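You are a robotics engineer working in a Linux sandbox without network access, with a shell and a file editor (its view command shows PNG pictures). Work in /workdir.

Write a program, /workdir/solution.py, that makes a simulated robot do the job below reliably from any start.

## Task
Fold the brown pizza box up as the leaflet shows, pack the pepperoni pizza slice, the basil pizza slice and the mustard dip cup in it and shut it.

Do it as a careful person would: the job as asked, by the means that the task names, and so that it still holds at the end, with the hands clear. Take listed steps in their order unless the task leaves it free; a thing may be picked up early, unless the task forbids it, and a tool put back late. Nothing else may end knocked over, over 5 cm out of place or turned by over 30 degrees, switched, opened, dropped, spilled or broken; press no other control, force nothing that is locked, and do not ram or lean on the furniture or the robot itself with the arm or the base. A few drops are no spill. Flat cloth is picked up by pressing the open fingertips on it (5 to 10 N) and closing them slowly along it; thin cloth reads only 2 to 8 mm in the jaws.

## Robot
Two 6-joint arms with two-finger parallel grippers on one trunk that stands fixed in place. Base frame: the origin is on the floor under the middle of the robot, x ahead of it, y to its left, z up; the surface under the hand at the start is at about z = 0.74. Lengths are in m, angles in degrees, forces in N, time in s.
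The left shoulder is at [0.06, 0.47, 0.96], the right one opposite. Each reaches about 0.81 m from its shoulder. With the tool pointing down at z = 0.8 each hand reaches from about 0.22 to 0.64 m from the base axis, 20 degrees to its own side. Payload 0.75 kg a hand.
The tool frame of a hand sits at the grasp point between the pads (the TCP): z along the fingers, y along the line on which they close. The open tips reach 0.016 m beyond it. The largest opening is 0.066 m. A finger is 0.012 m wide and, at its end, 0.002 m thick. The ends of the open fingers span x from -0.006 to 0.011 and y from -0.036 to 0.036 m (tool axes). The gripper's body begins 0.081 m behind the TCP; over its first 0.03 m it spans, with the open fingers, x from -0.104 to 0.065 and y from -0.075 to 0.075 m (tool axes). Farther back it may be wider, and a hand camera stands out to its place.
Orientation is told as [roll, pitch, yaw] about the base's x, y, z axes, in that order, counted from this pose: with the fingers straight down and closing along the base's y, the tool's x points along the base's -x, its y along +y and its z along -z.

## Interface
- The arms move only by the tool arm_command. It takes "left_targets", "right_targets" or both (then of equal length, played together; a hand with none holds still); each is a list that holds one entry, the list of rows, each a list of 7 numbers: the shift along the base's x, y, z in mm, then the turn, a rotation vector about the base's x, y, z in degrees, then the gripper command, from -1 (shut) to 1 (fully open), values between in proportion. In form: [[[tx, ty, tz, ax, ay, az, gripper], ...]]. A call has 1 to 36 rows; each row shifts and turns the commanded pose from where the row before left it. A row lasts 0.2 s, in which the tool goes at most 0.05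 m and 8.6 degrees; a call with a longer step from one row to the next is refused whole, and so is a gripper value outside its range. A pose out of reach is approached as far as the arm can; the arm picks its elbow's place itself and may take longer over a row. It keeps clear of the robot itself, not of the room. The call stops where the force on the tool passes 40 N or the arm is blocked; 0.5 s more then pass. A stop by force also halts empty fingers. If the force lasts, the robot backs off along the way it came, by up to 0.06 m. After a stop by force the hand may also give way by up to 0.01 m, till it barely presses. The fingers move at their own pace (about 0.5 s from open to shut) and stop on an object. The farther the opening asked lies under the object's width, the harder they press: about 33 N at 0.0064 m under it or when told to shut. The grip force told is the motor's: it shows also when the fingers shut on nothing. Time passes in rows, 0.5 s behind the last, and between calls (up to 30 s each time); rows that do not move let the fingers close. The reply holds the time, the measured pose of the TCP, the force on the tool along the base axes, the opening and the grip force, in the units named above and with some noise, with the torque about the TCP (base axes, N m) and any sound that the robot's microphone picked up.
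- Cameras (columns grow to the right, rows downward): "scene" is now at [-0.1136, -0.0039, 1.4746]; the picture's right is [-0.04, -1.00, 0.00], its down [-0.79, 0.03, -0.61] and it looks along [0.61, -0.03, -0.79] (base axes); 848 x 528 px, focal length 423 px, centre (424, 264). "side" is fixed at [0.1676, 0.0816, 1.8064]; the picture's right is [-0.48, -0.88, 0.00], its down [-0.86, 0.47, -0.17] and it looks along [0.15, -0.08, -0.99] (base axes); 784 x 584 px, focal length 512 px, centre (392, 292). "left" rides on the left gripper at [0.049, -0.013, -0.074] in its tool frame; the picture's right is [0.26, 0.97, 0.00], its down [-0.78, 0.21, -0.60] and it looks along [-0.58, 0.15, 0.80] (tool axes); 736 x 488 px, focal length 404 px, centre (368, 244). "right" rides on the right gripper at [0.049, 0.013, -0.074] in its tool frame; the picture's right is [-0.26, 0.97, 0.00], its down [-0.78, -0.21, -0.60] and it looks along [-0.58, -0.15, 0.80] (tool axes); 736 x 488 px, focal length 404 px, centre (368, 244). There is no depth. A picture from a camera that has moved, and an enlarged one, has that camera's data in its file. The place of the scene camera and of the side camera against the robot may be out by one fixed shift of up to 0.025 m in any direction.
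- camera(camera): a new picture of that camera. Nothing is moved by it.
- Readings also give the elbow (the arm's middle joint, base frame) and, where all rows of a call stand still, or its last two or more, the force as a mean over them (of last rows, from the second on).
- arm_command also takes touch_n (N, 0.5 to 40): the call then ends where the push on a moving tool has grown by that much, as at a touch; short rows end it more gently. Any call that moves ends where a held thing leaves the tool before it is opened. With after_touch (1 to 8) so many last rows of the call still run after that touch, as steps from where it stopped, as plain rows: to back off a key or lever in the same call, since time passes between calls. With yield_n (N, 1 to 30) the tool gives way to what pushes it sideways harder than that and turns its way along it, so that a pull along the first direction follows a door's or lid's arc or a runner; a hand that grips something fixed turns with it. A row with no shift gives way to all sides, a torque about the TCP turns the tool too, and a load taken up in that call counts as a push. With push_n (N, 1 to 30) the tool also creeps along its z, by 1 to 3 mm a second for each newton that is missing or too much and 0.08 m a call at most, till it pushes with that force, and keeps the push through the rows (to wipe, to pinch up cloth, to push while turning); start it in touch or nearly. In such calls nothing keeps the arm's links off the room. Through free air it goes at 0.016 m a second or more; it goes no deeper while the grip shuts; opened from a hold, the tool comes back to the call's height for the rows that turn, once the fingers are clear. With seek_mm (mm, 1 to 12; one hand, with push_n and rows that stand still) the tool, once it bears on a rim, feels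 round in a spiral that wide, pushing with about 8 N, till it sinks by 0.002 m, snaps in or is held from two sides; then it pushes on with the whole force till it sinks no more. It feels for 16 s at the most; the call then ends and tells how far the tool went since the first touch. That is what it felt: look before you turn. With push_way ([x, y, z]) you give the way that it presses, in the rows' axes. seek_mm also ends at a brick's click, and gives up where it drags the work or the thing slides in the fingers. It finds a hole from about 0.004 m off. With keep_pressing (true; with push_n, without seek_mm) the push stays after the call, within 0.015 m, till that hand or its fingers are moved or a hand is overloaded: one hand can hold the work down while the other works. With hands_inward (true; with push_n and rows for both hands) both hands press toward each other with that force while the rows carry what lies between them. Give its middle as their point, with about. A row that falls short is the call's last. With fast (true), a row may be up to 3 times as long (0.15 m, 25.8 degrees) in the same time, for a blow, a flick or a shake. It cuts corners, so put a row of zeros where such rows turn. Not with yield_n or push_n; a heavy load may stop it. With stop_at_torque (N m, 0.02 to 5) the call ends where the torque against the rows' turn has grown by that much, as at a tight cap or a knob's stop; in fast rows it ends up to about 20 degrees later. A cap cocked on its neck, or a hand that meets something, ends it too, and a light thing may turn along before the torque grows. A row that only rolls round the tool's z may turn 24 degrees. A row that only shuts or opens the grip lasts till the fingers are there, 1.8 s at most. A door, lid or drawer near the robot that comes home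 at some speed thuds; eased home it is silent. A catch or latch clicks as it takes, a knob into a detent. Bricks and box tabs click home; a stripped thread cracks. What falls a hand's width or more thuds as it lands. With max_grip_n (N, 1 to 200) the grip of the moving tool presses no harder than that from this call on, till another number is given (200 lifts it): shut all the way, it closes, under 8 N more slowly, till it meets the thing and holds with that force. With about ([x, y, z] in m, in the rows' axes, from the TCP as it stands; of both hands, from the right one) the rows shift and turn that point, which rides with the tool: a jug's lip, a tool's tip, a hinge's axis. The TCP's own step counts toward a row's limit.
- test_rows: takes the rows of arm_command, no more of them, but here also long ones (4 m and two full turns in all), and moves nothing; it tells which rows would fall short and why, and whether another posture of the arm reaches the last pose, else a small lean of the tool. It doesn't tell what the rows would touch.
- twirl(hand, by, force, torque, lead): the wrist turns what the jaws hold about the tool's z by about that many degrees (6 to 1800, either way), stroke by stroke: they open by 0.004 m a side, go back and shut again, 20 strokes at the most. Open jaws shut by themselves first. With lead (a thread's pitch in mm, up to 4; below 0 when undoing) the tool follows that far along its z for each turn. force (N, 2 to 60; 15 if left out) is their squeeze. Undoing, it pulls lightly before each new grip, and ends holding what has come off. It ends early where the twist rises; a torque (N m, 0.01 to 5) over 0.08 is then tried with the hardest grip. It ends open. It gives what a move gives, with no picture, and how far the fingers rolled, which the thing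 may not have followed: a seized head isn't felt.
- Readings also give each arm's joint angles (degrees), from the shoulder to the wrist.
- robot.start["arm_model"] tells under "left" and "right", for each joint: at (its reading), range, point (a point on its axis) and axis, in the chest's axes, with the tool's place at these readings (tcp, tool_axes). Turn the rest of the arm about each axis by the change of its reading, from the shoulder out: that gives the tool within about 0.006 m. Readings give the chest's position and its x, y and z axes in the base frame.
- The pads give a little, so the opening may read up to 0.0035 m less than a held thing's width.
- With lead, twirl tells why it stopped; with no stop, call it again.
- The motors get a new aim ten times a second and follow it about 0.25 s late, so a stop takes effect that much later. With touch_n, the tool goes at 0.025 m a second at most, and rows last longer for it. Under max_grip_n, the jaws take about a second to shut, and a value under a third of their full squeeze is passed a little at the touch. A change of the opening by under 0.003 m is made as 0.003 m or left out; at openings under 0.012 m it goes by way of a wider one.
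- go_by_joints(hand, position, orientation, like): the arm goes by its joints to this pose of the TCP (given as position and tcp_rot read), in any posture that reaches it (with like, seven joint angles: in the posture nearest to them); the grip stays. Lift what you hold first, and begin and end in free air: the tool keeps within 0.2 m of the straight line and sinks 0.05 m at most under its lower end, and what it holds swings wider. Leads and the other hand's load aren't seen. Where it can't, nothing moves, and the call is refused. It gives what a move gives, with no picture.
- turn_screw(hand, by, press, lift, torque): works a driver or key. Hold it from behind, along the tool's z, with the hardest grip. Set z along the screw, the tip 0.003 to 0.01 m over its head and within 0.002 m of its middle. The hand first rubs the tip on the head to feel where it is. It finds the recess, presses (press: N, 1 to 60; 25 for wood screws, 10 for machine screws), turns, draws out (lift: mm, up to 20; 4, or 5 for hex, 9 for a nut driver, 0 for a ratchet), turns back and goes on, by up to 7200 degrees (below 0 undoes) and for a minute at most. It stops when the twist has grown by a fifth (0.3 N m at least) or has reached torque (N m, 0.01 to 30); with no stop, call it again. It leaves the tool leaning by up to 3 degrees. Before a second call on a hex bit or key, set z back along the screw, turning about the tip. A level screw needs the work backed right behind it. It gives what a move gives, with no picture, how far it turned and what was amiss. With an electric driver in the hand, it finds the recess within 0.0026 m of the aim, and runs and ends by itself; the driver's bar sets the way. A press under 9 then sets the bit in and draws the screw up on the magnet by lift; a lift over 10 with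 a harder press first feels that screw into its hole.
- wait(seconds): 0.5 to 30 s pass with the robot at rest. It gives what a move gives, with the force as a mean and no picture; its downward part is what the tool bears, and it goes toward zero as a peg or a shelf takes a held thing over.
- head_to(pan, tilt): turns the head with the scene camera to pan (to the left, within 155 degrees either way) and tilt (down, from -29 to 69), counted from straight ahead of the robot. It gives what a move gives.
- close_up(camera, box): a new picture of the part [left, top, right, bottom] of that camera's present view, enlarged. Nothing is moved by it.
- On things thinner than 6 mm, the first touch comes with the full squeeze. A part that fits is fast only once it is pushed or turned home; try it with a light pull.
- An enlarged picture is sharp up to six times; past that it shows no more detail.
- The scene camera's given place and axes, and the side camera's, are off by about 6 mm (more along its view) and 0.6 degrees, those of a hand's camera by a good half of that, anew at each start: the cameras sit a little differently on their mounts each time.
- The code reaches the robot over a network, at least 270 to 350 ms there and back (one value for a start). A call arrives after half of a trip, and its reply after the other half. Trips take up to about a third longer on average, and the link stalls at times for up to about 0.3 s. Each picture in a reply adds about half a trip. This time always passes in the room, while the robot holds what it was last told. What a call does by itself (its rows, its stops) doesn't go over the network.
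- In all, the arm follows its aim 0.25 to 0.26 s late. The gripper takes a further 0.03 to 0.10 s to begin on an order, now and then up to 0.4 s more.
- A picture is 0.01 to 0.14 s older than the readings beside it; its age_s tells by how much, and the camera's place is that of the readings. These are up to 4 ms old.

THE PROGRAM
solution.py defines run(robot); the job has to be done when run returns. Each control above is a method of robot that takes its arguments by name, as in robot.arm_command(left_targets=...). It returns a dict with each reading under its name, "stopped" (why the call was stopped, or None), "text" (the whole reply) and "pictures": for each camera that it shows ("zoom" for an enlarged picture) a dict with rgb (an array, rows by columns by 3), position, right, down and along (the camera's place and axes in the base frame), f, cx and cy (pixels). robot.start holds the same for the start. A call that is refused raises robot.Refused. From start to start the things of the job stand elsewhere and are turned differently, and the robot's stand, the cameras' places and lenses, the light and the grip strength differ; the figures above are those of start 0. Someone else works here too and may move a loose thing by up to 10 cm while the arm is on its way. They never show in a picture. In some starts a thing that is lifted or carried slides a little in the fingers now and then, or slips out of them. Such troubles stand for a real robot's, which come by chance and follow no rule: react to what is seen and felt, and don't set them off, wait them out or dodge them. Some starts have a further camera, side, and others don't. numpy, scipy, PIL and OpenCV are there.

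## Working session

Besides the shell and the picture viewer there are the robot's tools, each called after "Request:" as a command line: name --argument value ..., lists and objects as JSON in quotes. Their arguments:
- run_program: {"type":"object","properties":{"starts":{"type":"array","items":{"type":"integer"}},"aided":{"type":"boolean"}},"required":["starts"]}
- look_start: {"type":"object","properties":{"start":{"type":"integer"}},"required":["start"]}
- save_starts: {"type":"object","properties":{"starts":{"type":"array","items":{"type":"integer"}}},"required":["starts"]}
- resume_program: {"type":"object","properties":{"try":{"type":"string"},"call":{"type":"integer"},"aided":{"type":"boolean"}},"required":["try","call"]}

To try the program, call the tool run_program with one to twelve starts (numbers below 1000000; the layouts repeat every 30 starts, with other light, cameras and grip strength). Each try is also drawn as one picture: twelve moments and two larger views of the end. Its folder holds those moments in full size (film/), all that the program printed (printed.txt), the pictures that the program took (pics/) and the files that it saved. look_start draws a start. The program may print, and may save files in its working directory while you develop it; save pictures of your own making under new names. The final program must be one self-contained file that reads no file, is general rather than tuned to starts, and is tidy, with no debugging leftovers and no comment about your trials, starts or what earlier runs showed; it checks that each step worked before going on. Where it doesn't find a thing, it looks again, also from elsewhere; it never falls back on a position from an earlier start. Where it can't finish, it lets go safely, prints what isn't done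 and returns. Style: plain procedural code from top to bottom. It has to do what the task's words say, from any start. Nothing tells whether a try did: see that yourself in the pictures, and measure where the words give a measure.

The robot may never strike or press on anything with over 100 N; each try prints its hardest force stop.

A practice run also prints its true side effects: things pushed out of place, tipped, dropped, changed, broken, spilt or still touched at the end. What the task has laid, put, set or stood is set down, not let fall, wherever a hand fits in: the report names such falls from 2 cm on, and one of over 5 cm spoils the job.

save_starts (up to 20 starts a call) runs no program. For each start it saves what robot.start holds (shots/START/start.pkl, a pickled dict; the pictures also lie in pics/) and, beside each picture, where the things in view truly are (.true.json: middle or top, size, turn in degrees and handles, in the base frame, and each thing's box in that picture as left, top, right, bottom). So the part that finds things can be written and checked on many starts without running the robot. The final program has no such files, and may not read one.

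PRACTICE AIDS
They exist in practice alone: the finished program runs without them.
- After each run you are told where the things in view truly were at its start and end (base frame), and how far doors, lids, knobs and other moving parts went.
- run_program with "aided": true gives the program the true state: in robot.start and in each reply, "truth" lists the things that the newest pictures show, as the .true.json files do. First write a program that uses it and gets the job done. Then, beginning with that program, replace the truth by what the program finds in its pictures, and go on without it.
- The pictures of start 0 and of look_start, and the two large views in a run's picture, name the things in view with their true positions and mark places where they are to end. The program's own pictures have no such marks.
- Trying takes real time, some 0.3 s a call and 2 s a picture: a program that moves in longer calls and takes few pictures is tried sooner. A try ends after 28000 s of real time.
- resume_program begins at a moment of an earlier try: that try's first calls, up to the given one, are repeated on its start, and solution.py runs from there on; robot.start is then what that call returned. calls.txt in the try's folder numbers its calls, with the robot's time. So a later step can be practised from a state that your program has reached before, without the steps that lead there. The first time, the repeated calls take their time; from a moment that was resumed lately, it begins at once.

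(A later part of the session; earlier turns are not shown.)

```bash
cd /workdir; ls; ls src dev; wc -l src/*.py; cat mk; cat o
```

```text
dev
mk
o
pics
runs
shots
solution.py
src
start0
dev:
c1.py
cal0.py
ct0.py
ct1.py
design.py
design2.py
dry.py
dry2.py
e1.py
e10.py
e11.py
e12.py
e13.py
e14.py
e15.py
e16.py
e2.py
e3.py
e4.py
e5.py
e6.py
e7.py
e8.py
e9.py
kfit.py
kin.py
lay.py
ld.py
lib0.py
lib1.py
lib2.py
mkres.py
mont.py
rd.py
th.py
top.py
vt0.py
vt1.py
x1.py
x2.py

src:
a_motion.py
b_vision.py
c_setup.py
d_items.py
x_dev.py
  301 src/a_motion.py
  178 src/b_vision.py
  132 src/c_setup.py
  123 src/d_items.py
   28 src/x_dev.py
  762 total
#!/bin/bash
cd /workdir; cat src/[a-w]_*.py src/x_dev.py "$@" > solution.py
#!/bin/bash
n=${1:-$(ls -d /workdir/runs/*/ | tail -1 | xargs basename | cut -c1-3)}
for d in /workdir/runs/${n}_${2:+start$2}*/; do echo "== $(basename $d)"; cat $d/out.txt; done
```

```bash
cd /workdir; cat src/a_motion.py
```

```text
"""Fold a pizza box from its flat blank, pack two slices and a dip cup in it, and shut it.

Lengths are in mm, angles in degrees, forces in N. Hand poses are given in the box frame: its
origin is on the table under the middle of the box's floor, X points away from the robot, Y towards
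the front wall and Z up. Where the lid lies to the robot's left this frame is a mirrored one, and
the two hands swap their roles.
"""
import cv2
import numpy as np
from scipy.ndimage import map_coordinates
from scipy.optimize import least_squares
from scipy.spatial.transform import Rotation

X, Y, Z = np.eye(3)
TABLE_Z = 740.0
HANDS = ('left', 'right')
SIGN = {'left': 1, 'right': -1}
JOINTS = [0, 1, 3, 4, 5, 6]
JOINT_FRICTION = np.array([0.08, 0.75, 0.48, 0.18, 0.27, 0.19])
JOINT_STIFFNESS = np.array([1100, 4200, 3800, 1000, 1400, 200])
OPEN = 66

S = {}


# ---------------------------------------------------------------- geometry

def sin(a):
    return np.sin(np.radians(a))


def cos(a):
    return np.cos(np.radians(a))


def angle(y, x):
    return np.degrees(np.arctan2(y, x))


def length(v):
    return np.linalg.norm(v)


def unit(v):
    return np.asarray(v, float) / length(v)


def turn(axis, a):
    k = np.array([[0, -axis[2], axis[1]], [axis[2], 0, -axis[0]], [-axis[1], axis[0], 0]])
    return np.eye(3) + sin(a) * k + (1 - cos(a)) * k @ k


def to_vector(rotation):
    return Rotation.from_matrix(rotation).as_rotvec(degrees=True)


def to_matrix(vector):
    return Rotation.from_rotvec(vector, degrees=True).as_matrix()


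def swung(start, towards, a):
    """The direction that lies a degrees from start towards a direction square to it."""
    return start * cos(a) + towards * sin(a)


def box_axes(yaw):
    return turn(Z, yaw) * [1, S['mirror'], 1]


def to_world(p):
    return S['origin'] + p @ box_axes(S['yaw']).T


def to_box(p):
    return (p - S['origin']) @ box_axes(S['yaw'])


# ---------------------------------------------------------------- arm model

def forward(hand, q):
    """TCP, tool axes, joint points and joint axes at the joint angles q."""
    zero, axes, points, tcp, tool = S[hand]['model']
    rotation, shift, places, ways = np.eye(3), np.zeros(3), [], []
    for axis, point, a in zip(axes, points, q - zero):
        places.append(rotation @ point + shift)
        ways.append(rotation @ axis)
        step = turn(axis, a)
        shift = shift + rotation @ (point - step @ point)
        rotation = rotation @ step
    return rotation @ tcp + shift, rotation @ tool, np.array(places), np.array(ways)


def inverse(hand, position, axes, q):
    """The joint angles near q for a tool pose, and by how much they miss it."""
    q = np.array(q, float)
    for _ in range(30):
        tcp, tool, places, ways = forward(hand, q)
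        error = np.r_[position - tcp, 3 * to_vector(axes @ tool.T)]
        if np.abs(error).max() < 0.02:
            break
        jacobian = np.r_[np.radians(np.cross(ways, tcp - places).T), 3 * ways.T]
        step = np.linalg.solve(jacobian.T @ jacobian + 0.02 * np.eye(6), jacobian.T @ error)
        q += step / max(1, np.abs(step).max() / 15)
    return q, np.abs(error).max()


def sag(hand, q):
    """How far each soft joint gives under the arm's own weight."""
    tcp, _, places, ways = forward(hand, q)
    links = np.array([places[2] - places[1], places[4] - places[2], tcp - places[4]])
    give = np.array([[0, 0, 0], [4.12, 0.39, 1.31], [0, 1.54, 0.51], [0, 0, 4.3], [0, 0, 0.86], [0, 0, 0]])
    return (np.cross(give @ links / 1000, -Z) * ways).sum(1)


def read_pose(hand):
    reply = S['reply']
    axes = Rotation.from_euler('xyz', reply[hand + '_tcp_rot'], degrees=True).as_matrix()
    return np.array(reply[hand + '_position']) * 1000, axes * [-1, 1, -1]


def read_joints(hand):
    return inverse(hand, *read_pose(hand), np.array(S['reply'][hand + '_joint angles'])[JOINTS])[0]


def read_gap(hand):
    return S['reply'][hand + '_grip_width'] * 1000


def true_pose(hand, q):
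    """Where the tool really is when the joints read q."""
    errors = S[hand]['errors']
    tcp, tool = forward(hand, q + errors[:6])[:2]
    return tcp + errors[6:9], tool


def true_joints(hand, position, axes, q):
    errors = S[hand]['errors']
    q, miss = inverse(hand, position - errors[6:9], axes, q + errors[:6])
    return q - errors[:6], miss


def tip_offset(finger, gap):
    """The end of finger +1 or -1, or with 0 the point between them, in the tool frame."""
    return np.array([2.5, finger * (gap / 2 + 1), 16])


def tip(hand):
    """The measured place of the working fingertip in the box frame."""
    tcp, tool = true_pose(hand, read_joints(hand))
    return to_box(tcp + tool @ tip_offset(S[hand]['finger'], read_gap(hand)))


# ---------------------------------------------------------------- motion

def command_pose(hand):
    """The command at which the soft arm comes to its planned joints and presses with its planned force."""
    arm = S[hand]
    tcp, tool, places, ways = forward(hand, arm['q'])
    load = np.cross(ways, tcp + tool @ tip_offset(arm['finger'], arm['gap']) - places) @ arm['force']
    return forward(hand, arm['q'] - sag(hand, arm['q']) + arm['slack'] + load / JOINT_STIFFNESS)[:2]


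def resync(hand):
    """Plan on from where an unloaded hand has really got to."""
    S[hand].update(q=read_joints(hand), force=np.zeros(3))
    S[hand]['command'] = command_pose(hand)


def connect(robot):
    S.clear()
    S.update(robot=robot, reply=robot.start, origin=TABLE_Z * Z, yaw=0.0, mirror=1, holder=None,
             casts={}, folds=dict.fromkeys(PANELS, 0.0))
    chest = np.array([0, 0, 960.0])
    for hand in HANDS:
        m = robot.start['arm_model'][hand]
        model = (np.array(m['at'])[JOINTS], [unit(m['axis'][j]) for j in JOINTS],
                 np.array(m['point'])[JOINTS] * 1000 + chest, np.array(m['tcp']) * 1000 + chest,
                 to_matrix(to_vector(np.array(m['tool_axes']).T)))
        S[hand] = dict(model=model, errors=np.zeros(15), gap=OPEN, finger=0, slack=np.zeros(6))
        resync(hand)


def pose(p, along, across, **more):
    """A waypoint: a fingertip's place, the way the fingers point and the line on which they close.

    More keys: finger (the one meant; 0 for their middle), gap, force (what the tip presses with),
    rows (the least number of rows) and pace (mm a row). A waypoint without a place may have shift.
    """
    z = unit(along)
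    y = unit(across - z * (z @ across))
    return dict(p=np.array(p, float), axes=np.c_[np.cross(y, z), y, z], **more)


def base_pose(p, along, across, **more):
    """Like pose, but with the place and the directions given in the base frame."""
    axes = box_axes(S['yaw'])
    return pose(to_box(np.array(p, float)), along @ axes, across @ axes * S['mirror'], **more)


def leaning(x, y):
    """The fingers' direction when the hand's body leans by these angles towards X and Y."""
    return unit([-sin(x) / cos(x), -sin(y) / cos(y), -1])


def placed(waypoint, p, **more):
    return dict(waypoint, p=np.array(p, float), **more)


def shifted(waypoint, shift, **more):
    return dict(waypoint, p=waypoint['p'] + shift, **more)


def aim(hand, waypoint):
    """A waypoint's tip, tool axes and finger in the base frame, and the joint angles for it."""
    place = to_world(waypoint['p'])
    axes = box_axes(S['yaw']) @ waypoint['axes'] * [1, S['mirror'], 1]
    finger = waypoint.get('finger', 0) * S['mirror']
    tcp = place - axes @ tip_offset(finger, waypoint.get('gap', S[hand]['gap']))
    bearing = angle(470 - SIGN[hand] * tcp[1], tcp[0] - 60)
    q, miss = true_joints(hand, tcp, axes, np.array([bearing, 25, 85, 0, 70, bearing]))
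    q[5] = (q[5] + 180) % 360 - 180
    return place, axes, finger, q, miss


def plan(hand, waypoints, pace, spin):
    """The commands and jaw gaps, one for each row, that take a hand through the waypoints."""
    arm, commands = S[hand], []
    for waypoint in waypoints:
        q0, gap0, force0 = arm['q'], arm['gap'], arm['force']
        gap = waypoint.get('gap', gap0)
        force = box_axes(S['yaw']) @ waypoint.get('force', np.zeros(3))
        tcp, axes0 = true_pose(hand, q0)
        if 'p' in waypoint:
            end, axes, arm['finger'], q1, _ = aim(hand, waypoint)
        else:
            shift = box_axes(S['yaw']) @ waypoint.get('shift', np.zeros(3))
            end, axes, q1 = tcp + axes0 @ tip_offset(arm['finger'], gap) + shift, axes0, q0
        start = tcp + axes0 @ tip_offset(arm['finger'], gap0)
        twist, wrist = to_vector(axes @ axes0.T), np.abs(q1 - q0)[3:].max()
        by_joints = wrist > 40
        count = max(waypoint.get('rows', 1), length(end - start) / waypoint.get('pace', pace),
                    max(length(twist), by_joints * wrist) / spin)
        for t in np.linspace(0, 1, int(np.ceil(count)) + 1)[1:]:
            tool = to_matrix(twist * t) @ axes0
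            if by_joints and t < 1:
                tool = true_pose(hand, q0 + (q1 - q0) * t)[1]
            arm['gap'], arm['force'] = gap0 + (gap - gap0) * t, force0 + (force - force0) * t
            tcp = start + (end - start) * t - tool @ tip_offset(arm['finger'], arm['gap'])
            q = true_joints(hand, tcp, tool, arm['q'])[0]
            arm['slack'] = np.clip(arm['slack'] + 20 * (q - arm['q']), -JOINT_FRICTION, JOINT_FRICTION)
            arm['q'] = q
            commands.append((*command_pose(hand), arm['gap']))
    return commands


def send(commands, first, options):
    """Send as many commands as one call takes. Returns the number of the command for each row."""
    rows, numbers = {hand: [] for hand in commands}, []
    for i in range(first, len(next(iter(commands.values())))):
        steps = {hand: np.r_[c[i][0] - S[hand]['command'][0], to_vector(c[i][1] @ S[hand]['command'][1].T)]
                 for hand, c in commands.items()}
        parts = 1 + int(max(max(length(s[:3]) / 49, length(s[3:]) / 8.5) for s in steps.values()))
        if len(numbers) + parts > 36:
            break
        for hand, step in steps.items():
            rows[hand] += [[*(step / parts).tolist(), float(np.clip(commands[hand][i][2] / 33 - 1, -1, 1))]] * parts
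            S[hand]['command'] = commands[hand][i][:2]
        numbers += [i] * parts
    S['reply'] = S['robot'].arm_command(**{hand + '_targets': [r] for hand, r in rows.items()}, **options)
    return numbers


def move(paths, free=False, pace=35, spin=7, **options):
    """Move hands through their waypoints together. With free, they end in free air."""
    commands = {hand: plan(hand, [path] if isinstance(path, dict) else path, pace, spin)
                for hand, path in paths.items()}
    count, done = max(map(len, commands.values())), 0
    commands = {hand: c + c[-1:] * (count - len(c)) for hand, c in commands.items()}
    while done < count:
        numbers = send(commands, done, options)
        done, stopped = numbers[-1] + 1, S['reply']['stopped']
        if not stopped:
            continue
        for hand in HANDS:
            if hand not in commands and S[hand]['force'].any():
                commands[hand] = [(*S[hand]['command'], S[hand]['gap'])] * count
            S[hand]['command'] = read_pose(hand)
        if 'left the tool' not in stopped:
            for hand in HANDS:
                S[hand].update(q=read_joints(hand), force=np.zeros(3), gap=read_gap(hand))
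            raise RuntimeError('the arm was stopped: ' + stopped)
        done = numbers[int(stopped.split('row ')[1].split()[0].strip(':')) - 1]
    if free:
        for hand in paths:
            resync(hand)


def pause(seconds):
    S['reply'] = S['robot'].wait(seconds=seconds)
```

```bash
cd /workdir; cat src/b_vision.py src/c_setup.py
```

```text
# ---------------------------------------------------------------- the card

def card_panels():
    """For each panel of the flat blank: its parent, hinge point, outward direction and outline."""
    def whole(*half):
        return [*half, *[(-x, y) for x, y in half[::-1]]]

    panels = {
        'floor': (None, (0, 0), X, whole((94, -99), (94, 99))),
        'front wall': ('floor', (0, 99), Y, whole((95.3, 99), (95.3, 147))),
        'wall top': ('front wall', (0, 147), Y, whole((91, 147), (91, 153.7))),
        'inner wall': ('wall top', (0, 153.7), Y,
                       whole((91, 153.7), (88.5, 199.7), (69, 199.7), (67, 203), (37, 203), (35, 199.7))),
        'back wall': ('floor', (0, -99), -Y, whole((94, -147), (94, -99))),
        'lid': ('back wall', (0, -147), -Y, whole((90, -335), (90, -147))),
        'flap': ('lid', (0, -335), -Y, whole((73, -374.5), (84.5, -335))),
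    }
    for name, s in (('near', -1), ('far', 1)):
        for part, parent, hinge, out, corners in (
                ('side', 'floor', (94, 0), s * X, [(94, -96), (142, -96), (142, 96), (94, 96)]),
                ('front ear', name + ' side', (0, 95.5), Y,
                 [(97.3, 96), (140, 96), (140, 135.5), (130, 155.5), (97.3, 155.5)]),
                ('back ear', name + ' side', (0, -95.5), -Y,
                 [(97.3, -151), (130, -151), (140, -131.5), (140, -96), (97.3, -96)]),
                ('wing', 'lid', (89.5, 0), s * X, [(90, -328), (129, -313), (129, -197), (120, -180),
                                                   (110, -167), (103, -160), (96, -155.5), (90, -154)])):
            panels[f'{name} {part}'] = (parent, (s * hinge[0], hinge[1]), out, [(s * x, y) for x, y in corners[::s]])
    return panels


def edge_points(corners):
    """Points round a panel's outline on both its faces, and their outward normals."""
    corners = np.c_[corners, np.zeros(len(corners))]
    points, normals = [], []
    for a, b in zip(corners, np.roll(corners, -1, 0)):
        count = int(length(b - a) / 6) + 1
        points += [a + (b - a) * t for t in np.arange(count) / count]
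        normals += [np.zeros(3)] + [np.cross(unit(b - a), Z)] * (count - 1)
    return np.array([points, points + 3 * Z]), np.array(normals)


PANELS = card_panels()
EDGES = {name: edge_points(panel[3]) for name, panel in PANELS.items()}


def folded(folds):
    """Each panel's rotation and shift in the box frame at these fold angles."""
    frames = {None: (np.eye(3), np.zeros(3))}
    for name, (parent, hinge, out, _) in PANELS.items():
        rotation, shift = frames[parent]
        fold, hinge = turn(np.array([out[1], -out[0], 0]), folds.get(name, 0)), np.array([*hinge, 1.5])
        frames[name] = rotation @ fold, shift + rotation @ (hinge - fold @ hinge)
    return frames


def card_points(folds, outward=0):
    """Each panel's edge points in the box frame, moved outward by so much."""
    frames = folded(folds)
    return [(points + outward * normals) @ frames[name][0].T + frames[name][1]
            for name, (points, normals) in EDGES.items()]


# ---------------------------------------------------------------- pictures

def colour_cast(warmth):
    """The warmth half-way between the two peaks that card and table make in a picture."""
    counts, edges = np.histogram(warmth, 100, (-0.5, 0.5))
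    counts = np.convolve(counts, np.hanning(7), 'same')
    return edges[17 + np.argmax(counts[:-33] * counts[33:])]


def picture(camera, reply):
    """The reply's picture with its camera's pose and its warmth: card is warm, the table cold."""
    shot = next(iter(reply['pictures'].values()))
    rgb = cv2.GaussianBlur(shot['rgb'].astype(np.float32), (0, 0), 0.9)
    warmth = (rgb[..., 0] - rgb[..., 2]) / (rgb[..., 0] + rgb[..., 2] + 10)
    cast = S['casts'].setdefault(camera, colour_cast(warmth))
    return dict(rgb=rgb, warmth=warmth - cast, at=np.array(shot['position']) * 1000, f=shot['f'],
                centre=np.array([shot['cx'], shot['cy']]) - 0.5,
                axes=to_matrix(to_vector(np.array([shot['right'], shot['down'], shot['along']]).T)))


def project(view, points):
    d = (points - view['at']) @ view['axes']
    return view['f'] * d[..., :2] / np.maximum(d[..., 2:], 20) + view['centre']


def sample(image, pixels):
    return map_coordinates(image, [pixels[..., 1], pixels[..., 0]], order=1)


def silhouette(outlines, shape):
    mask = np.zeros(shape, np.uint8)
    for pixels in outlines:
        cv2.fillConvexPoly(mask, cv2.convexHull(np.round(pixels.reshape(-1, 2) * 8).astype(np.int32)), 1, shift=3)
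    return mask


def match_outline(view, place, folds, reach):
    """Pair the card's predicted silhouette with card-to-table edges within reach pixels of it."""
    outlines = [project(view, place(points)) for points in card_points(folds)]
    pixels = np.concatenate(outlines, 1)
    outside = project(view, place(np.concatenate(card_points(folds, 1), 1))) - pixels
    along = np.concatenate([np.roll(o, -1, 1) - o for o in outlines], 1)[0]
    normals = along[:, ::-1] * [1, -1] / (1e-9 + np.linalg.norm(along, axis=1))[:, None]
    outward = (normals * outside[0]).sum(1)
    normals *= np.sign(outward)[:, None]
    faces = (((pixels[1] - pixels[0]) * normals).sum(1) > 0).astype(int)
    pixels = pixels[faces, np.arange(len(faces))]
    mask = silhouette(outlines, view['warmth'].shape)
    usable = (outward != 0) & (sample(mask, pixels + 3 * normals) + sample(mask, pixels + 6 * normals) == 0)
    offsets = np.arange(-reach - 4, reach + 4.1, 0.5)
    profile = sample(view['warmth'], pixels[:, None] + offsets[:, None] * normals[:, None])
    drop = (profile[:, 6:-10] - profile[:, 10:-6]) * (profile[:, :-16] > WARM) * (profile[:, 16:] < COLD)
    weight = np.maximum(drop - 0.7 * drop.max(1, keepdims=True), 0) + 1e-12
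    weight *= np.abs(np.arange(drop.shape[1]) - drop.argmax(1)[:, None]) < 5
    targets = pixels + normals * (weight @ offsets[8:-8] / weight.sum(1))[:, None]
    found = np.flatnonzero(usable & (drop.max(1) > 0.05))
    return (faces[found], found), targets[found], normals[found]


def fit_card(view, doubt, hinges=(), reaches=(16, 10, 6, 4, 3)):
    """Fit the card's model to its outline in a view.

    The unknowns are a shift and a turn of the box frame and a change of each named fold; doubt is
    how large each may be. Returns them, their information matrix and how many edge points agree.
    """
    def model(x):
        axes = to_matrix(x[3:6]) @ box_axes(S['yaw'])
        folds = dict(S['folds'], **{name: S['folds'][name] + a for name, a in zip(hinges, x[6:])})
        return lambda points: S['origin'] + x[:3] + points @ axes.T, folds

    def misses(x):
        place, folds = model(x)
        return ((project(view, place(np.concatenate(card_points(folds), 1)[chosen])) - targets) * normals).sum(1)

    x, prior = np.zeros(len(doubt)), np.diag(1 / np.square(doubt))
    for reach in reaches:
        chosen, targets, normals = match_outline(view, *model(x), reach)
        miss = misses(x)
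        jacobian = np.array([(misses(x + 0.01 * e) - miss) / 0.01 for e in np.eye(len(x))]).T
        for _ in range(4):
            weighted = jacobian.T / (reach ** 2 / 16 + miss ** 2)
            information = weighted @ jacobian + prior
            step = -np.linalg.solve(information, weighted @ miss + prior @ x)
            x, miss = x + step, miss + jacobian @ step
    return x, information, int((np.abs(miss) < 1.5).sum())


MAP_CELL = 4
MAP_X, MAP_Y = np.meshgrid(np.arange(100, 860, MAP_CELL), np.arange(-700, 700, MAP_CELL), indexing='ij')
WARM, COLD = 0.08, -0.1


def table_map(view, height=0):
    """The view's warmth as seen from above."""
    points = np.dstack([MAP_X, MAP_Y, np.full(MAP_X.shape, TABLE_Z + height)])
    return sample(view['warmth'], project(view, points))


def search_card(view, yaws):
    """Search the whole table for the card's silhouette. Returns the best score, origin and yaw."""
    warmth = table_map(view)
    evidence = (warmth > WARM).astype(np.float32) - (warmth < COLD)
    panels, results = card_points(S['folds']), []
    for yaw in yaws:
        outlines = []
        for points in panels:
            rays = S['origin'] + points @ box_axes(yaw).T - view['at']
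            shadow = view['at'] + rays * (TABLE_Z - view['at'][2]) / rays[..., 2:]
            outlines.append((shadow - S['origin'])[..., 1::-1] / MAP_CELL + 130)
        scores = cv2.filter2D(evidence, -1, silhouette(outlines, (261, 261)).astype(np.float32),
                              borderType=cv2.BORDER_CONSTANT)
        best = np.unravel_index(scores.argmax(), scores.shape)
        results.append((scores[best], np.array([MAP_X[best], MAP_Y[best], TABLE_Z]), yaw))
    return max(results, key=lambda result: result[0])


# ---------------------------------------------------------------- finding the blank, calibrating on it

# Left hand's viewpoints (the right's are mirrored): x, y, height, lean towards x and y, roll.
VIEWPOINTS = [(350, 290, 210, -30, 45, 120), (350, 170, 130, 30, 45, 0), (380, 130, 130, 30, 15, -30),
              (290, 330, 210, -30, 30, -60), (320, 250, 130, -30, -15, -60), (410, 170, 170, -30, -15, -180),
              (440, 210, 90, 30, 45, -150), (320, 330, 90, 30, 45, -90), (400, 170, 150, 0, 20, -45)]
# Doubt about an arm's joint zeros, its base's place, and its camera's place and tilt on the hand.
ARM_DOUBT = np.array([1, 1, 1, 2.5, 2.5, 2.5] + [2.5] * 6 + [0.3] * 3)
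FIXED = 1e-3


def parked(hand):
    return base_pose([340, 500 * SIGN[hand], 990], -Z, Y, gap=OPEN)


def park(*hands):
    move({hand: parked(hand) for hand in hands}, free=True, pace=45)


def scene_view(points=None):
    """A picture from the head: all of it, or enlarged round these points of the base frame."""
    if points is None:
        view = picture('scene', S['robot'].camera(camera='scene'))
    else:
        pixels, size = project(S['scene'], points), np.array(S['scene']['warmth'].shape[::-1])
        box = np.r_[np.clip(pixels.min(0) - 12, 0, size - 30), np.clip(pixels.max(0) + 12, 30, size)]
        view = picture('scene', S['robot'].close_up(camera='scene', box=[int(b) for b in box]))
    if 'scene' in S:
        view.update(at=S['scene']['at'], axes=S['scene']['axes'])
    return view


def card_view():
    return scene_view(to_world(np.concatenate(card_points(S['folds']), 1)[0]))


def align_head():
    """Correct the head camera's pose so that the flat blank shows where it is known to lie."""
    view = card_view()
    x, _, count = fit_card(view, [40] * 3 + [1, 1, 3], reaches=(60, 40, 25, 15, 8, 5, 4, 3))
    back = to_matrix(x[3:]).T
    S['scene'].update(at=S['origin'] + back @ (view['at'] - S['origin'] - x[:3]), axes=back @ view['axes'])
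    return count > 130


def find_blank():
    """Find the flat blank, and which way round it lies, from the head."""
    for tilt in (55, 50, 62):
        S['reply'] = S['robot'].head_to(pan=0, tilt=tilt)
        S.pop('scene', None)
        S['scene'] = scene_view()
        results = []
        for S['mirror'] in (1, -1):
            results.append((*search_card(S['scene'], range(-60, 61, 2)), S['mirror']))
        _, S['origin'], S['yaw'], S['mirror'] = max(results, key=lambda result: result[0])
        if align_head():
            S['front hand'], S['lid hand'] = HANDS[::S['mirror']]
            return
    raise LookupError('the flat box was not found')


def true_camera(hand, q, at, axes, errors):
    """Where a hand's camera really is, given its read pose and the arm's errors."""
    tcp, tool = forward(hand, q)[:2]
    real_tcp, real_tool = forward(hand, q + errors[:6])[:2]
    return (real_tcp + errors[6:9] + real_tool @ ((at - tcp) @ tool + errors[9:12]),
            real_tool @ to_matrix(errors[12:]) @ tool.T @ axes)


def sight_blank(hand):
    """The blank's pose in the frame of a hand's camera, and how well that is known."""
    view, q = picture(hand, S['robot'].camera(camera=hand)), read_joints(hand)
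    at, axes = true_camera(hand, q, view['at'], view['axes'], S[hand]['errors'])
    x, information, count = fit_card(dict(view, at=at, axes=axes), [25] * 3 + [5] * 3,
                                     reaches=(60, 40, 25, 15, 8, 5, 4, 3))
    spread = np.linalg.inv(information) + np.diag([0.4] * 3 + [0.08] * 3) ** 2
    return dict(hand=hand, q=q, at=view['at'], axes=view['axes'], assumed=axes, count=count,
                origin=(S['origin'] + x[:3] - at) @ axes, turn=axes.T @ to_matrix(x[3:]) @ turn(Z, S['yaw']),
                weight=np.linalg.inv(np.linalg.cholesky(spread)))


def fit_arms(sightings):
    """Fit both arms' errors and the blank's pose to the sightings. Returns each one's misfit."""
    def misses(x):
        errors, parts = dict(left=x[:15], right=x[15:30]), []
        for s in sightings:
            at, axes = true_camera(s['hand'], s['q'], s['at'], s['axes'], errors[s['hand']])
            shift = s['assumed'] @ ((np.r_[x[30:32], TABLE_Z] - at) @ axes - s['origin'])
            twist = s['assumed'] @ to_vector(axes.T @ turn(Z, x[32]) @ s['turn'].T)
            parts.append(s['weight'] @ np.r_[shift, twist])
        return np.r_[np.ravel(parts), x[:30] / np.tile(ARM_DOUBT, 2)]

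    start = np.r_[S['left']['errors'], S['right']['errors'], S['origin'][:2], S['yaw']]
    fit = least_squares(misses, start, loss='soft_l1', f_scale=2.5, max_nfev=15, ftol=1e-4)
    S['origin'], S['yaw'] = np.r_[fit.x[30:32], TABLE_Z], fit.x[32]
    S['left']['errors'], S['right']['errors'] = fit.x[:15], fit.x[15:30]
    return np.linalg.norm(fit.fun[:-30].reshape(-1, 6), axis=1)


def calibrate():
    """Measure the arms' and the cameras' errors, with the flat blank as the target."""
    for _ in range(3):
        park(*HANDS)
        find_blank()
        seen_at = S['origin'], S['yaw']
        dx, dy = np.clip(to_world(-86 * Y)[:2] - [410, 0], [-30, -50], [30, 50])
        sightings = []
        for number, (x, y, height, lean_x, lean_y, roll) in enumerate(VIEWPOINTS):
            move({hand: [base_pose([x + dx, s * y + dy, TABLE_Z + height], leaning(lean_x, s * lean_y),
                                   turn(Z, s * roll) @ Y), dict(rows=2)] for hand, s in SIGN.items()},
                 free=True, pace=45, spin=8.4)
            sightings += [sighting for sighting in map(sight_blank, HANDS) if sighting['count'] > 30]
            if number in (0, 1, 3):
                fit_arms(sightings)
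        sound = (fit_arms(sightings) < 6).sum() >= 14
        park(*HANDS)
        measured_at, (S['origin'], S['yaw']) = (S['origin'], S['yaw']), seen_at
        x, _, count = fit_card(card_view(), [15, 15, FIXED, FIXED, FIXED, 4])
        S['origin'], S['yaw'] = measured_at
        if sound and count > 130 and length(x) < 1.5 and align_head():
            return
        for hand in HANDS:
            S[hand]['errors'] = np.zeros(15)
    raise LookupError('the cameras could not be calibrated on the flat box')


def find_table_edge():
    """The x of the table's near edge, or of the nearest part of it that the head sees."""
    blue = (table_map(scene_view()) < COLD)[:, np.abs(MAP_Y[0]) < 600].mean(1)
    S['table edge'] = MAP_X[np.argmax(blue > 0.4), 0]
```

```bash
cd /workdir; cat src/d_items.py src/x_dev.py dev/x2.py dev/ld.py
```

```text
# ---------------------------------------------------------------- the slices and the cup

SLICES = ('pepperoni slice', 'basil slice')
CUP = 'dip cup'
ITEMS = (*SLICES, CUP)
FOOD_GRIP = 4


def colour_patches(view, height, test):
    """Rectangles round the patches of a colour at a height: centre, long axis, sides, share of the colour."""
    x, y = np.meshgrid(np.arange(150.0, 850), np.arange(-700.0, 700))
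    pixels = project(view, np.dstack([x, y, np.full(x.shape, TABLE_Z + height)])).astype(np.float32)
    mask = test(*cv2.split(cv2.remap(view['rgb'], pixels, None, cv2.INTER_LINEAR))).astype(np.uint8)
    patches = []
    for contour in cv2.findContours(cv2.dilate(mask, np.ones((3, 3))), cv2.RETR_EXTERNAL, cv2.CHAIN_APPROX_NONE)[0]:
        centre, sides, a = cv2.minAreaRect(contour)
        if min(sides) > 25:
            inside = cv2.fillConvexPoly(np.zeros_like(mask), cv2.convexHull(contour), 1) > 0
            patches.append((np.array([centre[0] + 150, centre[1] - 700, TABLE_Z]), a + 90 * (sides[1] > sides[0]),
                            np.sort(sides), mask[inside].mean()))
    return patches


def spot_items(view):
    """The items in a view, by the red border of a slice's top and the yellow label on the cup."""
    found = {}
    for centre, heading, sides, share in colour_patches(
            view, 20, lambda r, g, b: (r - g > 0.62 * (r - b)) & (r - g > 0.14 * (r + g) + 4)):
        if np.abs(sides - [50, 102]).max() < 5:
            found[SLICES[0] if share > 0.35 else SLICES[1]] = dict(centre=centre, heading=heading)
    for centre, heading, sides, share in colour_patches(
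            view, 29, lambda r, g, b: (r - g < 0.4 * (r - b)) & (g - b > 0.36 * (g + b) + 4)):
        if np.abs(sides - 42).max() < 4 and share > 0.55:
            found[CUP] = dict(centre=centre, heading=0.0)
    return found


def look_round(centre, half):
    return spot_items(scene_view(centre + half * np.array([X + Y, X - Y, Y - X, -X - Y])))


def survey():
    """Look the table over for the items."""
    S['items'] = {}
    for y in (420, -420, 0):
        S['items'].update(look_round(np.array([470, y, TABLE_Z]), 260))


def find_item(name):
    """Look for an item where it was last seen, then all over the table with the arms out of the way."""
    for attempt in range(4):
        if attempt == 2:
            park(*HANDS)
        if attempt > 0 or name not in S['items']:
            survey()
        found = look_round(S['items'][name]['centre'], 130) if name in S['items'] else {}
        S['items'].update(found)
        if name in found:
            return found[name]
    raise LookupError(f'the {name} was not found')


def strain(hand, waypoints):
    """How awkward the worst of these waypoints is for the arm; over 1 is out of its range."""
    worst = 0
    for waypoint in waypoints:
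        q, miss = aim(hand, waypoint)[3:]
        worst = max(worst, miss, (80 - q[2]) / 55, abs(q[3]) / 110, (60 - q[4]) / 40, (q[4] - 70) / 50, abs(q[5]) / 165)
    return worst


def grip_pose(name, centre, heading, grip, lift=0, **more):
    """The waypoint for fingers that hold an item; grip is their pitch, their roll and their way round."""
    pitch, roll, way = grip
    along = turn(Z, heading) @ leaning(pitch, roll)
    held_at, overlap = (26, 15) if name == CUP else (12, 6 - 0.25 * abs(roll))
    return base_pose(centre + (held_at + lift) * Z + overlap * along, along, way * turn(Z, heading) @ Y, **more)


def choose_grip(hand, name, goal, headings, rolls):
    """The easiest way to take an item and lay it at the goal: its heading at both ends and the grip."""
    item, options = S['items'][name], []
    for start in item['heading'] + np.arange(0, 360, 45 if name == CUP else 180):
        for end in [start + (heading - start + 180) % 360 - 180 for heading in headings] or [start]:
            for grip in [(pitch, roll, way) for pitch in (0, 15) for roll in rolls for way in (1, -1)]:
                ends = [grip_pose(name, item['centre'] + t * (goal - item['centre']), start + t * (end - start), grip)
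                        for t in (0, 1, 0.33, 0.67)]
                cost = strain(hand, ends[:2])
                if cost < 1:
                    cost = max(cost, strain(hand, ends[2:]))
                options.append((max(cost, 0.7) + (cost >= 1) + abs(grip[1]) / 40 + abs(end - start) / 900,
                                cost, start, end, grip))
    _, cost, *choice = min(options)
    return choice if cost < 1 else None


def holds_item(hand):
    return 40 < read_gap(hand) < 58


def pick_up(hand, name, goal, headings, rolls):
    """Come over an item, look at it once more and close on it. Returns the chosen headings and grip."""
    for _ in range(5):
        centre, choice = S['items'][name]['centre'], choose_grip(hand, name, goal, headings, rolls)
        if choice is None:
            return None
        start, _, grip = choice
        move({hand: grip_pose(name, centre, start, grip, 75, gap=OPEN)}, free=True)
        item = find_item(name)
        twist = 0 if name == CUP else (item['heading'] - start + 90) % 180 - 90
        if length(item['centre'] - centre) > 6 or abs(twist) > 6:
            continue
        down = [grip_pose(name, item['centre'], start + twist, grip, lift) for lift in (75, 32, 0)]
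        move({hand: [down[0], dict(down[1], pace=20)]}, free=True)
        move({hand: [dict(down[1], rows=2), dict(down[2], pace=10)]}, free=True)
        move({hand: [down[2], dict(gap=0), dict(rows=4)]}, max_grip_n=FOOD_GRIP)
        if holds_item(hand):
            return start + twist, choice[1], grip
        move({hand: [dict(gap=OPEN, rows=3), dict(shift=80 * Z)]}, free=True)
        find_item(name)
    raise LookupError(f'the {name} could not be gripped')


# ======== development hooks
import pickle, copy, time, traceback
np.set_printoptions(suppress=True, precision=1, linewidth=220)
D = dict(log=[], T={}, fresh=[], n0=0, A={}, out=open('out.txt', 'w'), ck={})
def say(*a): D['out'].write(' '.join(map(str, a)) + '\n'); D['out'].flush()
def I(v): return '(' + ' '.join('%.0f' % x for x in v) + ')'
def short(n): return ''.join(w[0] for w in n.replace('brown pizza box', '').split()) or 'box'
def snap():
    s = {k: copy.deepcopy(v) for k, v in S.items() if k not in ('robot', 'reply', 'scene')}
    if 'scene' in S: s['scene'] = {k: (v if k not in ('rgb', 'warmth') else v.shape) for k, v in S['scene'].items()}
    return s
def record(name, k, r):
    D['fresh'] = []
    for t in r.get('truth', []): D['T'][short(t['name'])] = t; D['fresh'].append(short(t['name']))
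    D['log'].append(dict(name=name, k={a: b for a, b in k.items() if 'targets' not in a}, r={a: b for a, b in r.items() if a not in ('pictures', 'text')},
                         pics={c: {a: b for a, b in p.items() if a != 'rgb'} for c, p in (r.get('pictures') or {}).items()}, S=snap() if r.get('pictures') else None))
    for l in r.get('text', '').split('\n') if name == 'arm_command' else ():
        if l and not l.startswith(('clock', 'left_', 'right_', 'left joints', 'right joints', 'chest', 'head pan')): say('   TXT', num(), l[:140])
    return r
def num(): return '#%d' % (len(D['log']) - 1 + D['n0'])
class Proxy:
    def __init__(me, robot): me.robot = robot; me.start = record('start', {}, robot.start); me.Refused = getattr(robot, 'Refused', Exception)
    def __getattr__(me, name): return lambda **k: record(name, k, getattr(me.robot, name)(**k))
def dump(): pickle.dump({k: v for k, v in D.items() if k != 'out'}, open('log.pkl', 'wb'))
def guarded(f, robot):
    try: f(Proxy(robot))
    except Exception: say(traceback.format_exc()[-900:])
    say('END', num(), S['reply']['clock']); dump()
KEY={'pepperoni slice':'pps','basil slice':'bps','dip cup':'mdc'}
def items(tag):
    say(tag,num(),*[f"{n[0]}{I(S['items'][n]['centre'][:2])} err{(S['items'][n]['centre']-np.array(D['T'][KEY[n]]['centre'])*1000)[:2]}"+('' if n==CUP else ' %.0f'%((S['items'][n]['heading']-D['T'][KEY[n]]['yaw']+90)%180-90)) for n in ITEMS if n in S['items']])
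def main(robot):
    connect(robot); calibrate(); b=D['T']['box']; say('blank',S['origin'],round(S['yaw'],1),S['mirror'],b['centre'],b['yaw'],S['reply']['clock'])
    find_table_edge();say('edge',S['table edge']);survey();items('survey')
    for rep in range(2):
      for name in ITEMS:
        c=find_item(name)['centre'];hand='left' if c[1]>0 else 'right';others=[S['items'][n]['centre'] for n in ITEMS if n!=name and n in S['items']]
        goal=max([np.array([x,SIGN[hand]*y,740.]) for x in(380,440,500) for y in(400,450,500)],key=lambda g:min(160,*[length(g-o) for o in others])+.1*length(g-c))
        t=time.process_time();ch=pick_up(hand,name,goal,[],(0,8,-8,15,-15))
        if ch is None: say('NO GRIP',name);continue
        a,b,grip=ch;c=S['items'][name]['centre'];say(name,num(),I(c),round(a),grip,'gap %.1f'%read_gap(hand),S['reply'][hand+'_grip_force'],'cpu %.1f'%(time.process_time()-t));h=(40,150)[rep]
        move({hand:[grip_pose(name,c,a,grip,h,pace=20),grip_pose(name,goal,b,grip,h),grip_pose(name,goal,b,grip,12)]},free=True)
        look_round(goal,130);t=D['T'][KEY[name]];say('   over',(np.array(t['centre'])*1000-goal),t['tilt'],'gap %.1f'%read_gap(hand))
        move({hand:[grip_pose(name,goal,b,grip,-1,pace=6),dict(rows=1),dict(gap=OPEN,rows=3),dict(shift=80*Z)]},free=True)
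        S['items'][name]['centre']=goal;say('   laid',find_item(name)['centre']-goal)
    survey();items('end')
def run(robot): guarded(main,robot)
# offline access to a run: load(run,start) -> log; state(i) restores S as it was at call i and returns the view
import sys,pickle,glob,os,copy,numpy as np
open('/tmp/sol.py','w').write(''.join(open(f).read() for f in sorted(glob.glob('/workdir/src/[a-w]_*.py'))));sys.path.insert(0,'/tmp')
import sol
from sol import *
np.set_printoptions(suppress=True,precision=2,linewidth=200)
G={}
def load(run,start):
    d=glob.glob(f'/workdir/runs/{int(run):03d}_start{start}')[0];D=pickle.load(open(d+'/log.pkl','rb'));L=D['log']
    fs=[f for f in sorted(glob.glob(d+'/pics/*.png'),key=lambda f:int(os.path.basename(f).split('_')[0])) if '/000_' not in f];idx=[i for i,l in enumerate(L) if l['pics'] and i]
    G.update(d=d,D=D,L=L,F=dict(zip(idx,fs[-len(idx):])));return D
def reply(i):
    l=G['L'][i];c=next(iter(l['pics']));return dict(l['r'],pictures={c:dict(l['pics'][c],rgb=cv2.imread(G['F'][i])[...,::-1])})
def state(i):
    l=G['L'][i];S.clear();S.update(copy.deepcopy(l['S']));S['reply']=[m['r'] for m in G['L'][:i+1] if 'left_position' in m['r']][-1]
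    if 'scene' in S: S['scene']['warmth']=np.zeros(S['scene']['warmth'])
    v=picture(l['k']['camera'],reply(i))
    if l['k']['camera']=='scene' and 'scene' in S: v.update(at=S['scene']['at'],axes=S['scene']['axes'])
    return v
def truth(i):
    T={}
    for l in G['L'][:i+1]:
        for t in l['r'].get('truth',[]): T[''.join(w[0] for w in t['name'].replace('brown pizza box','').split()) or 'box']=t
    return T
def overlay(v,fn=None):
    o=np.ascontiguousarray(v['rgb'][...,::-1]).astype('u1')
    for p in card_points(S['folds']): cv2.polylines(o,[np.round(project(v,to_world(p[1]))*8).astype('i4')],True,(0,255,0),1,16,3)
    if fn: cv2.imwrite(fn,o)
    return o
```

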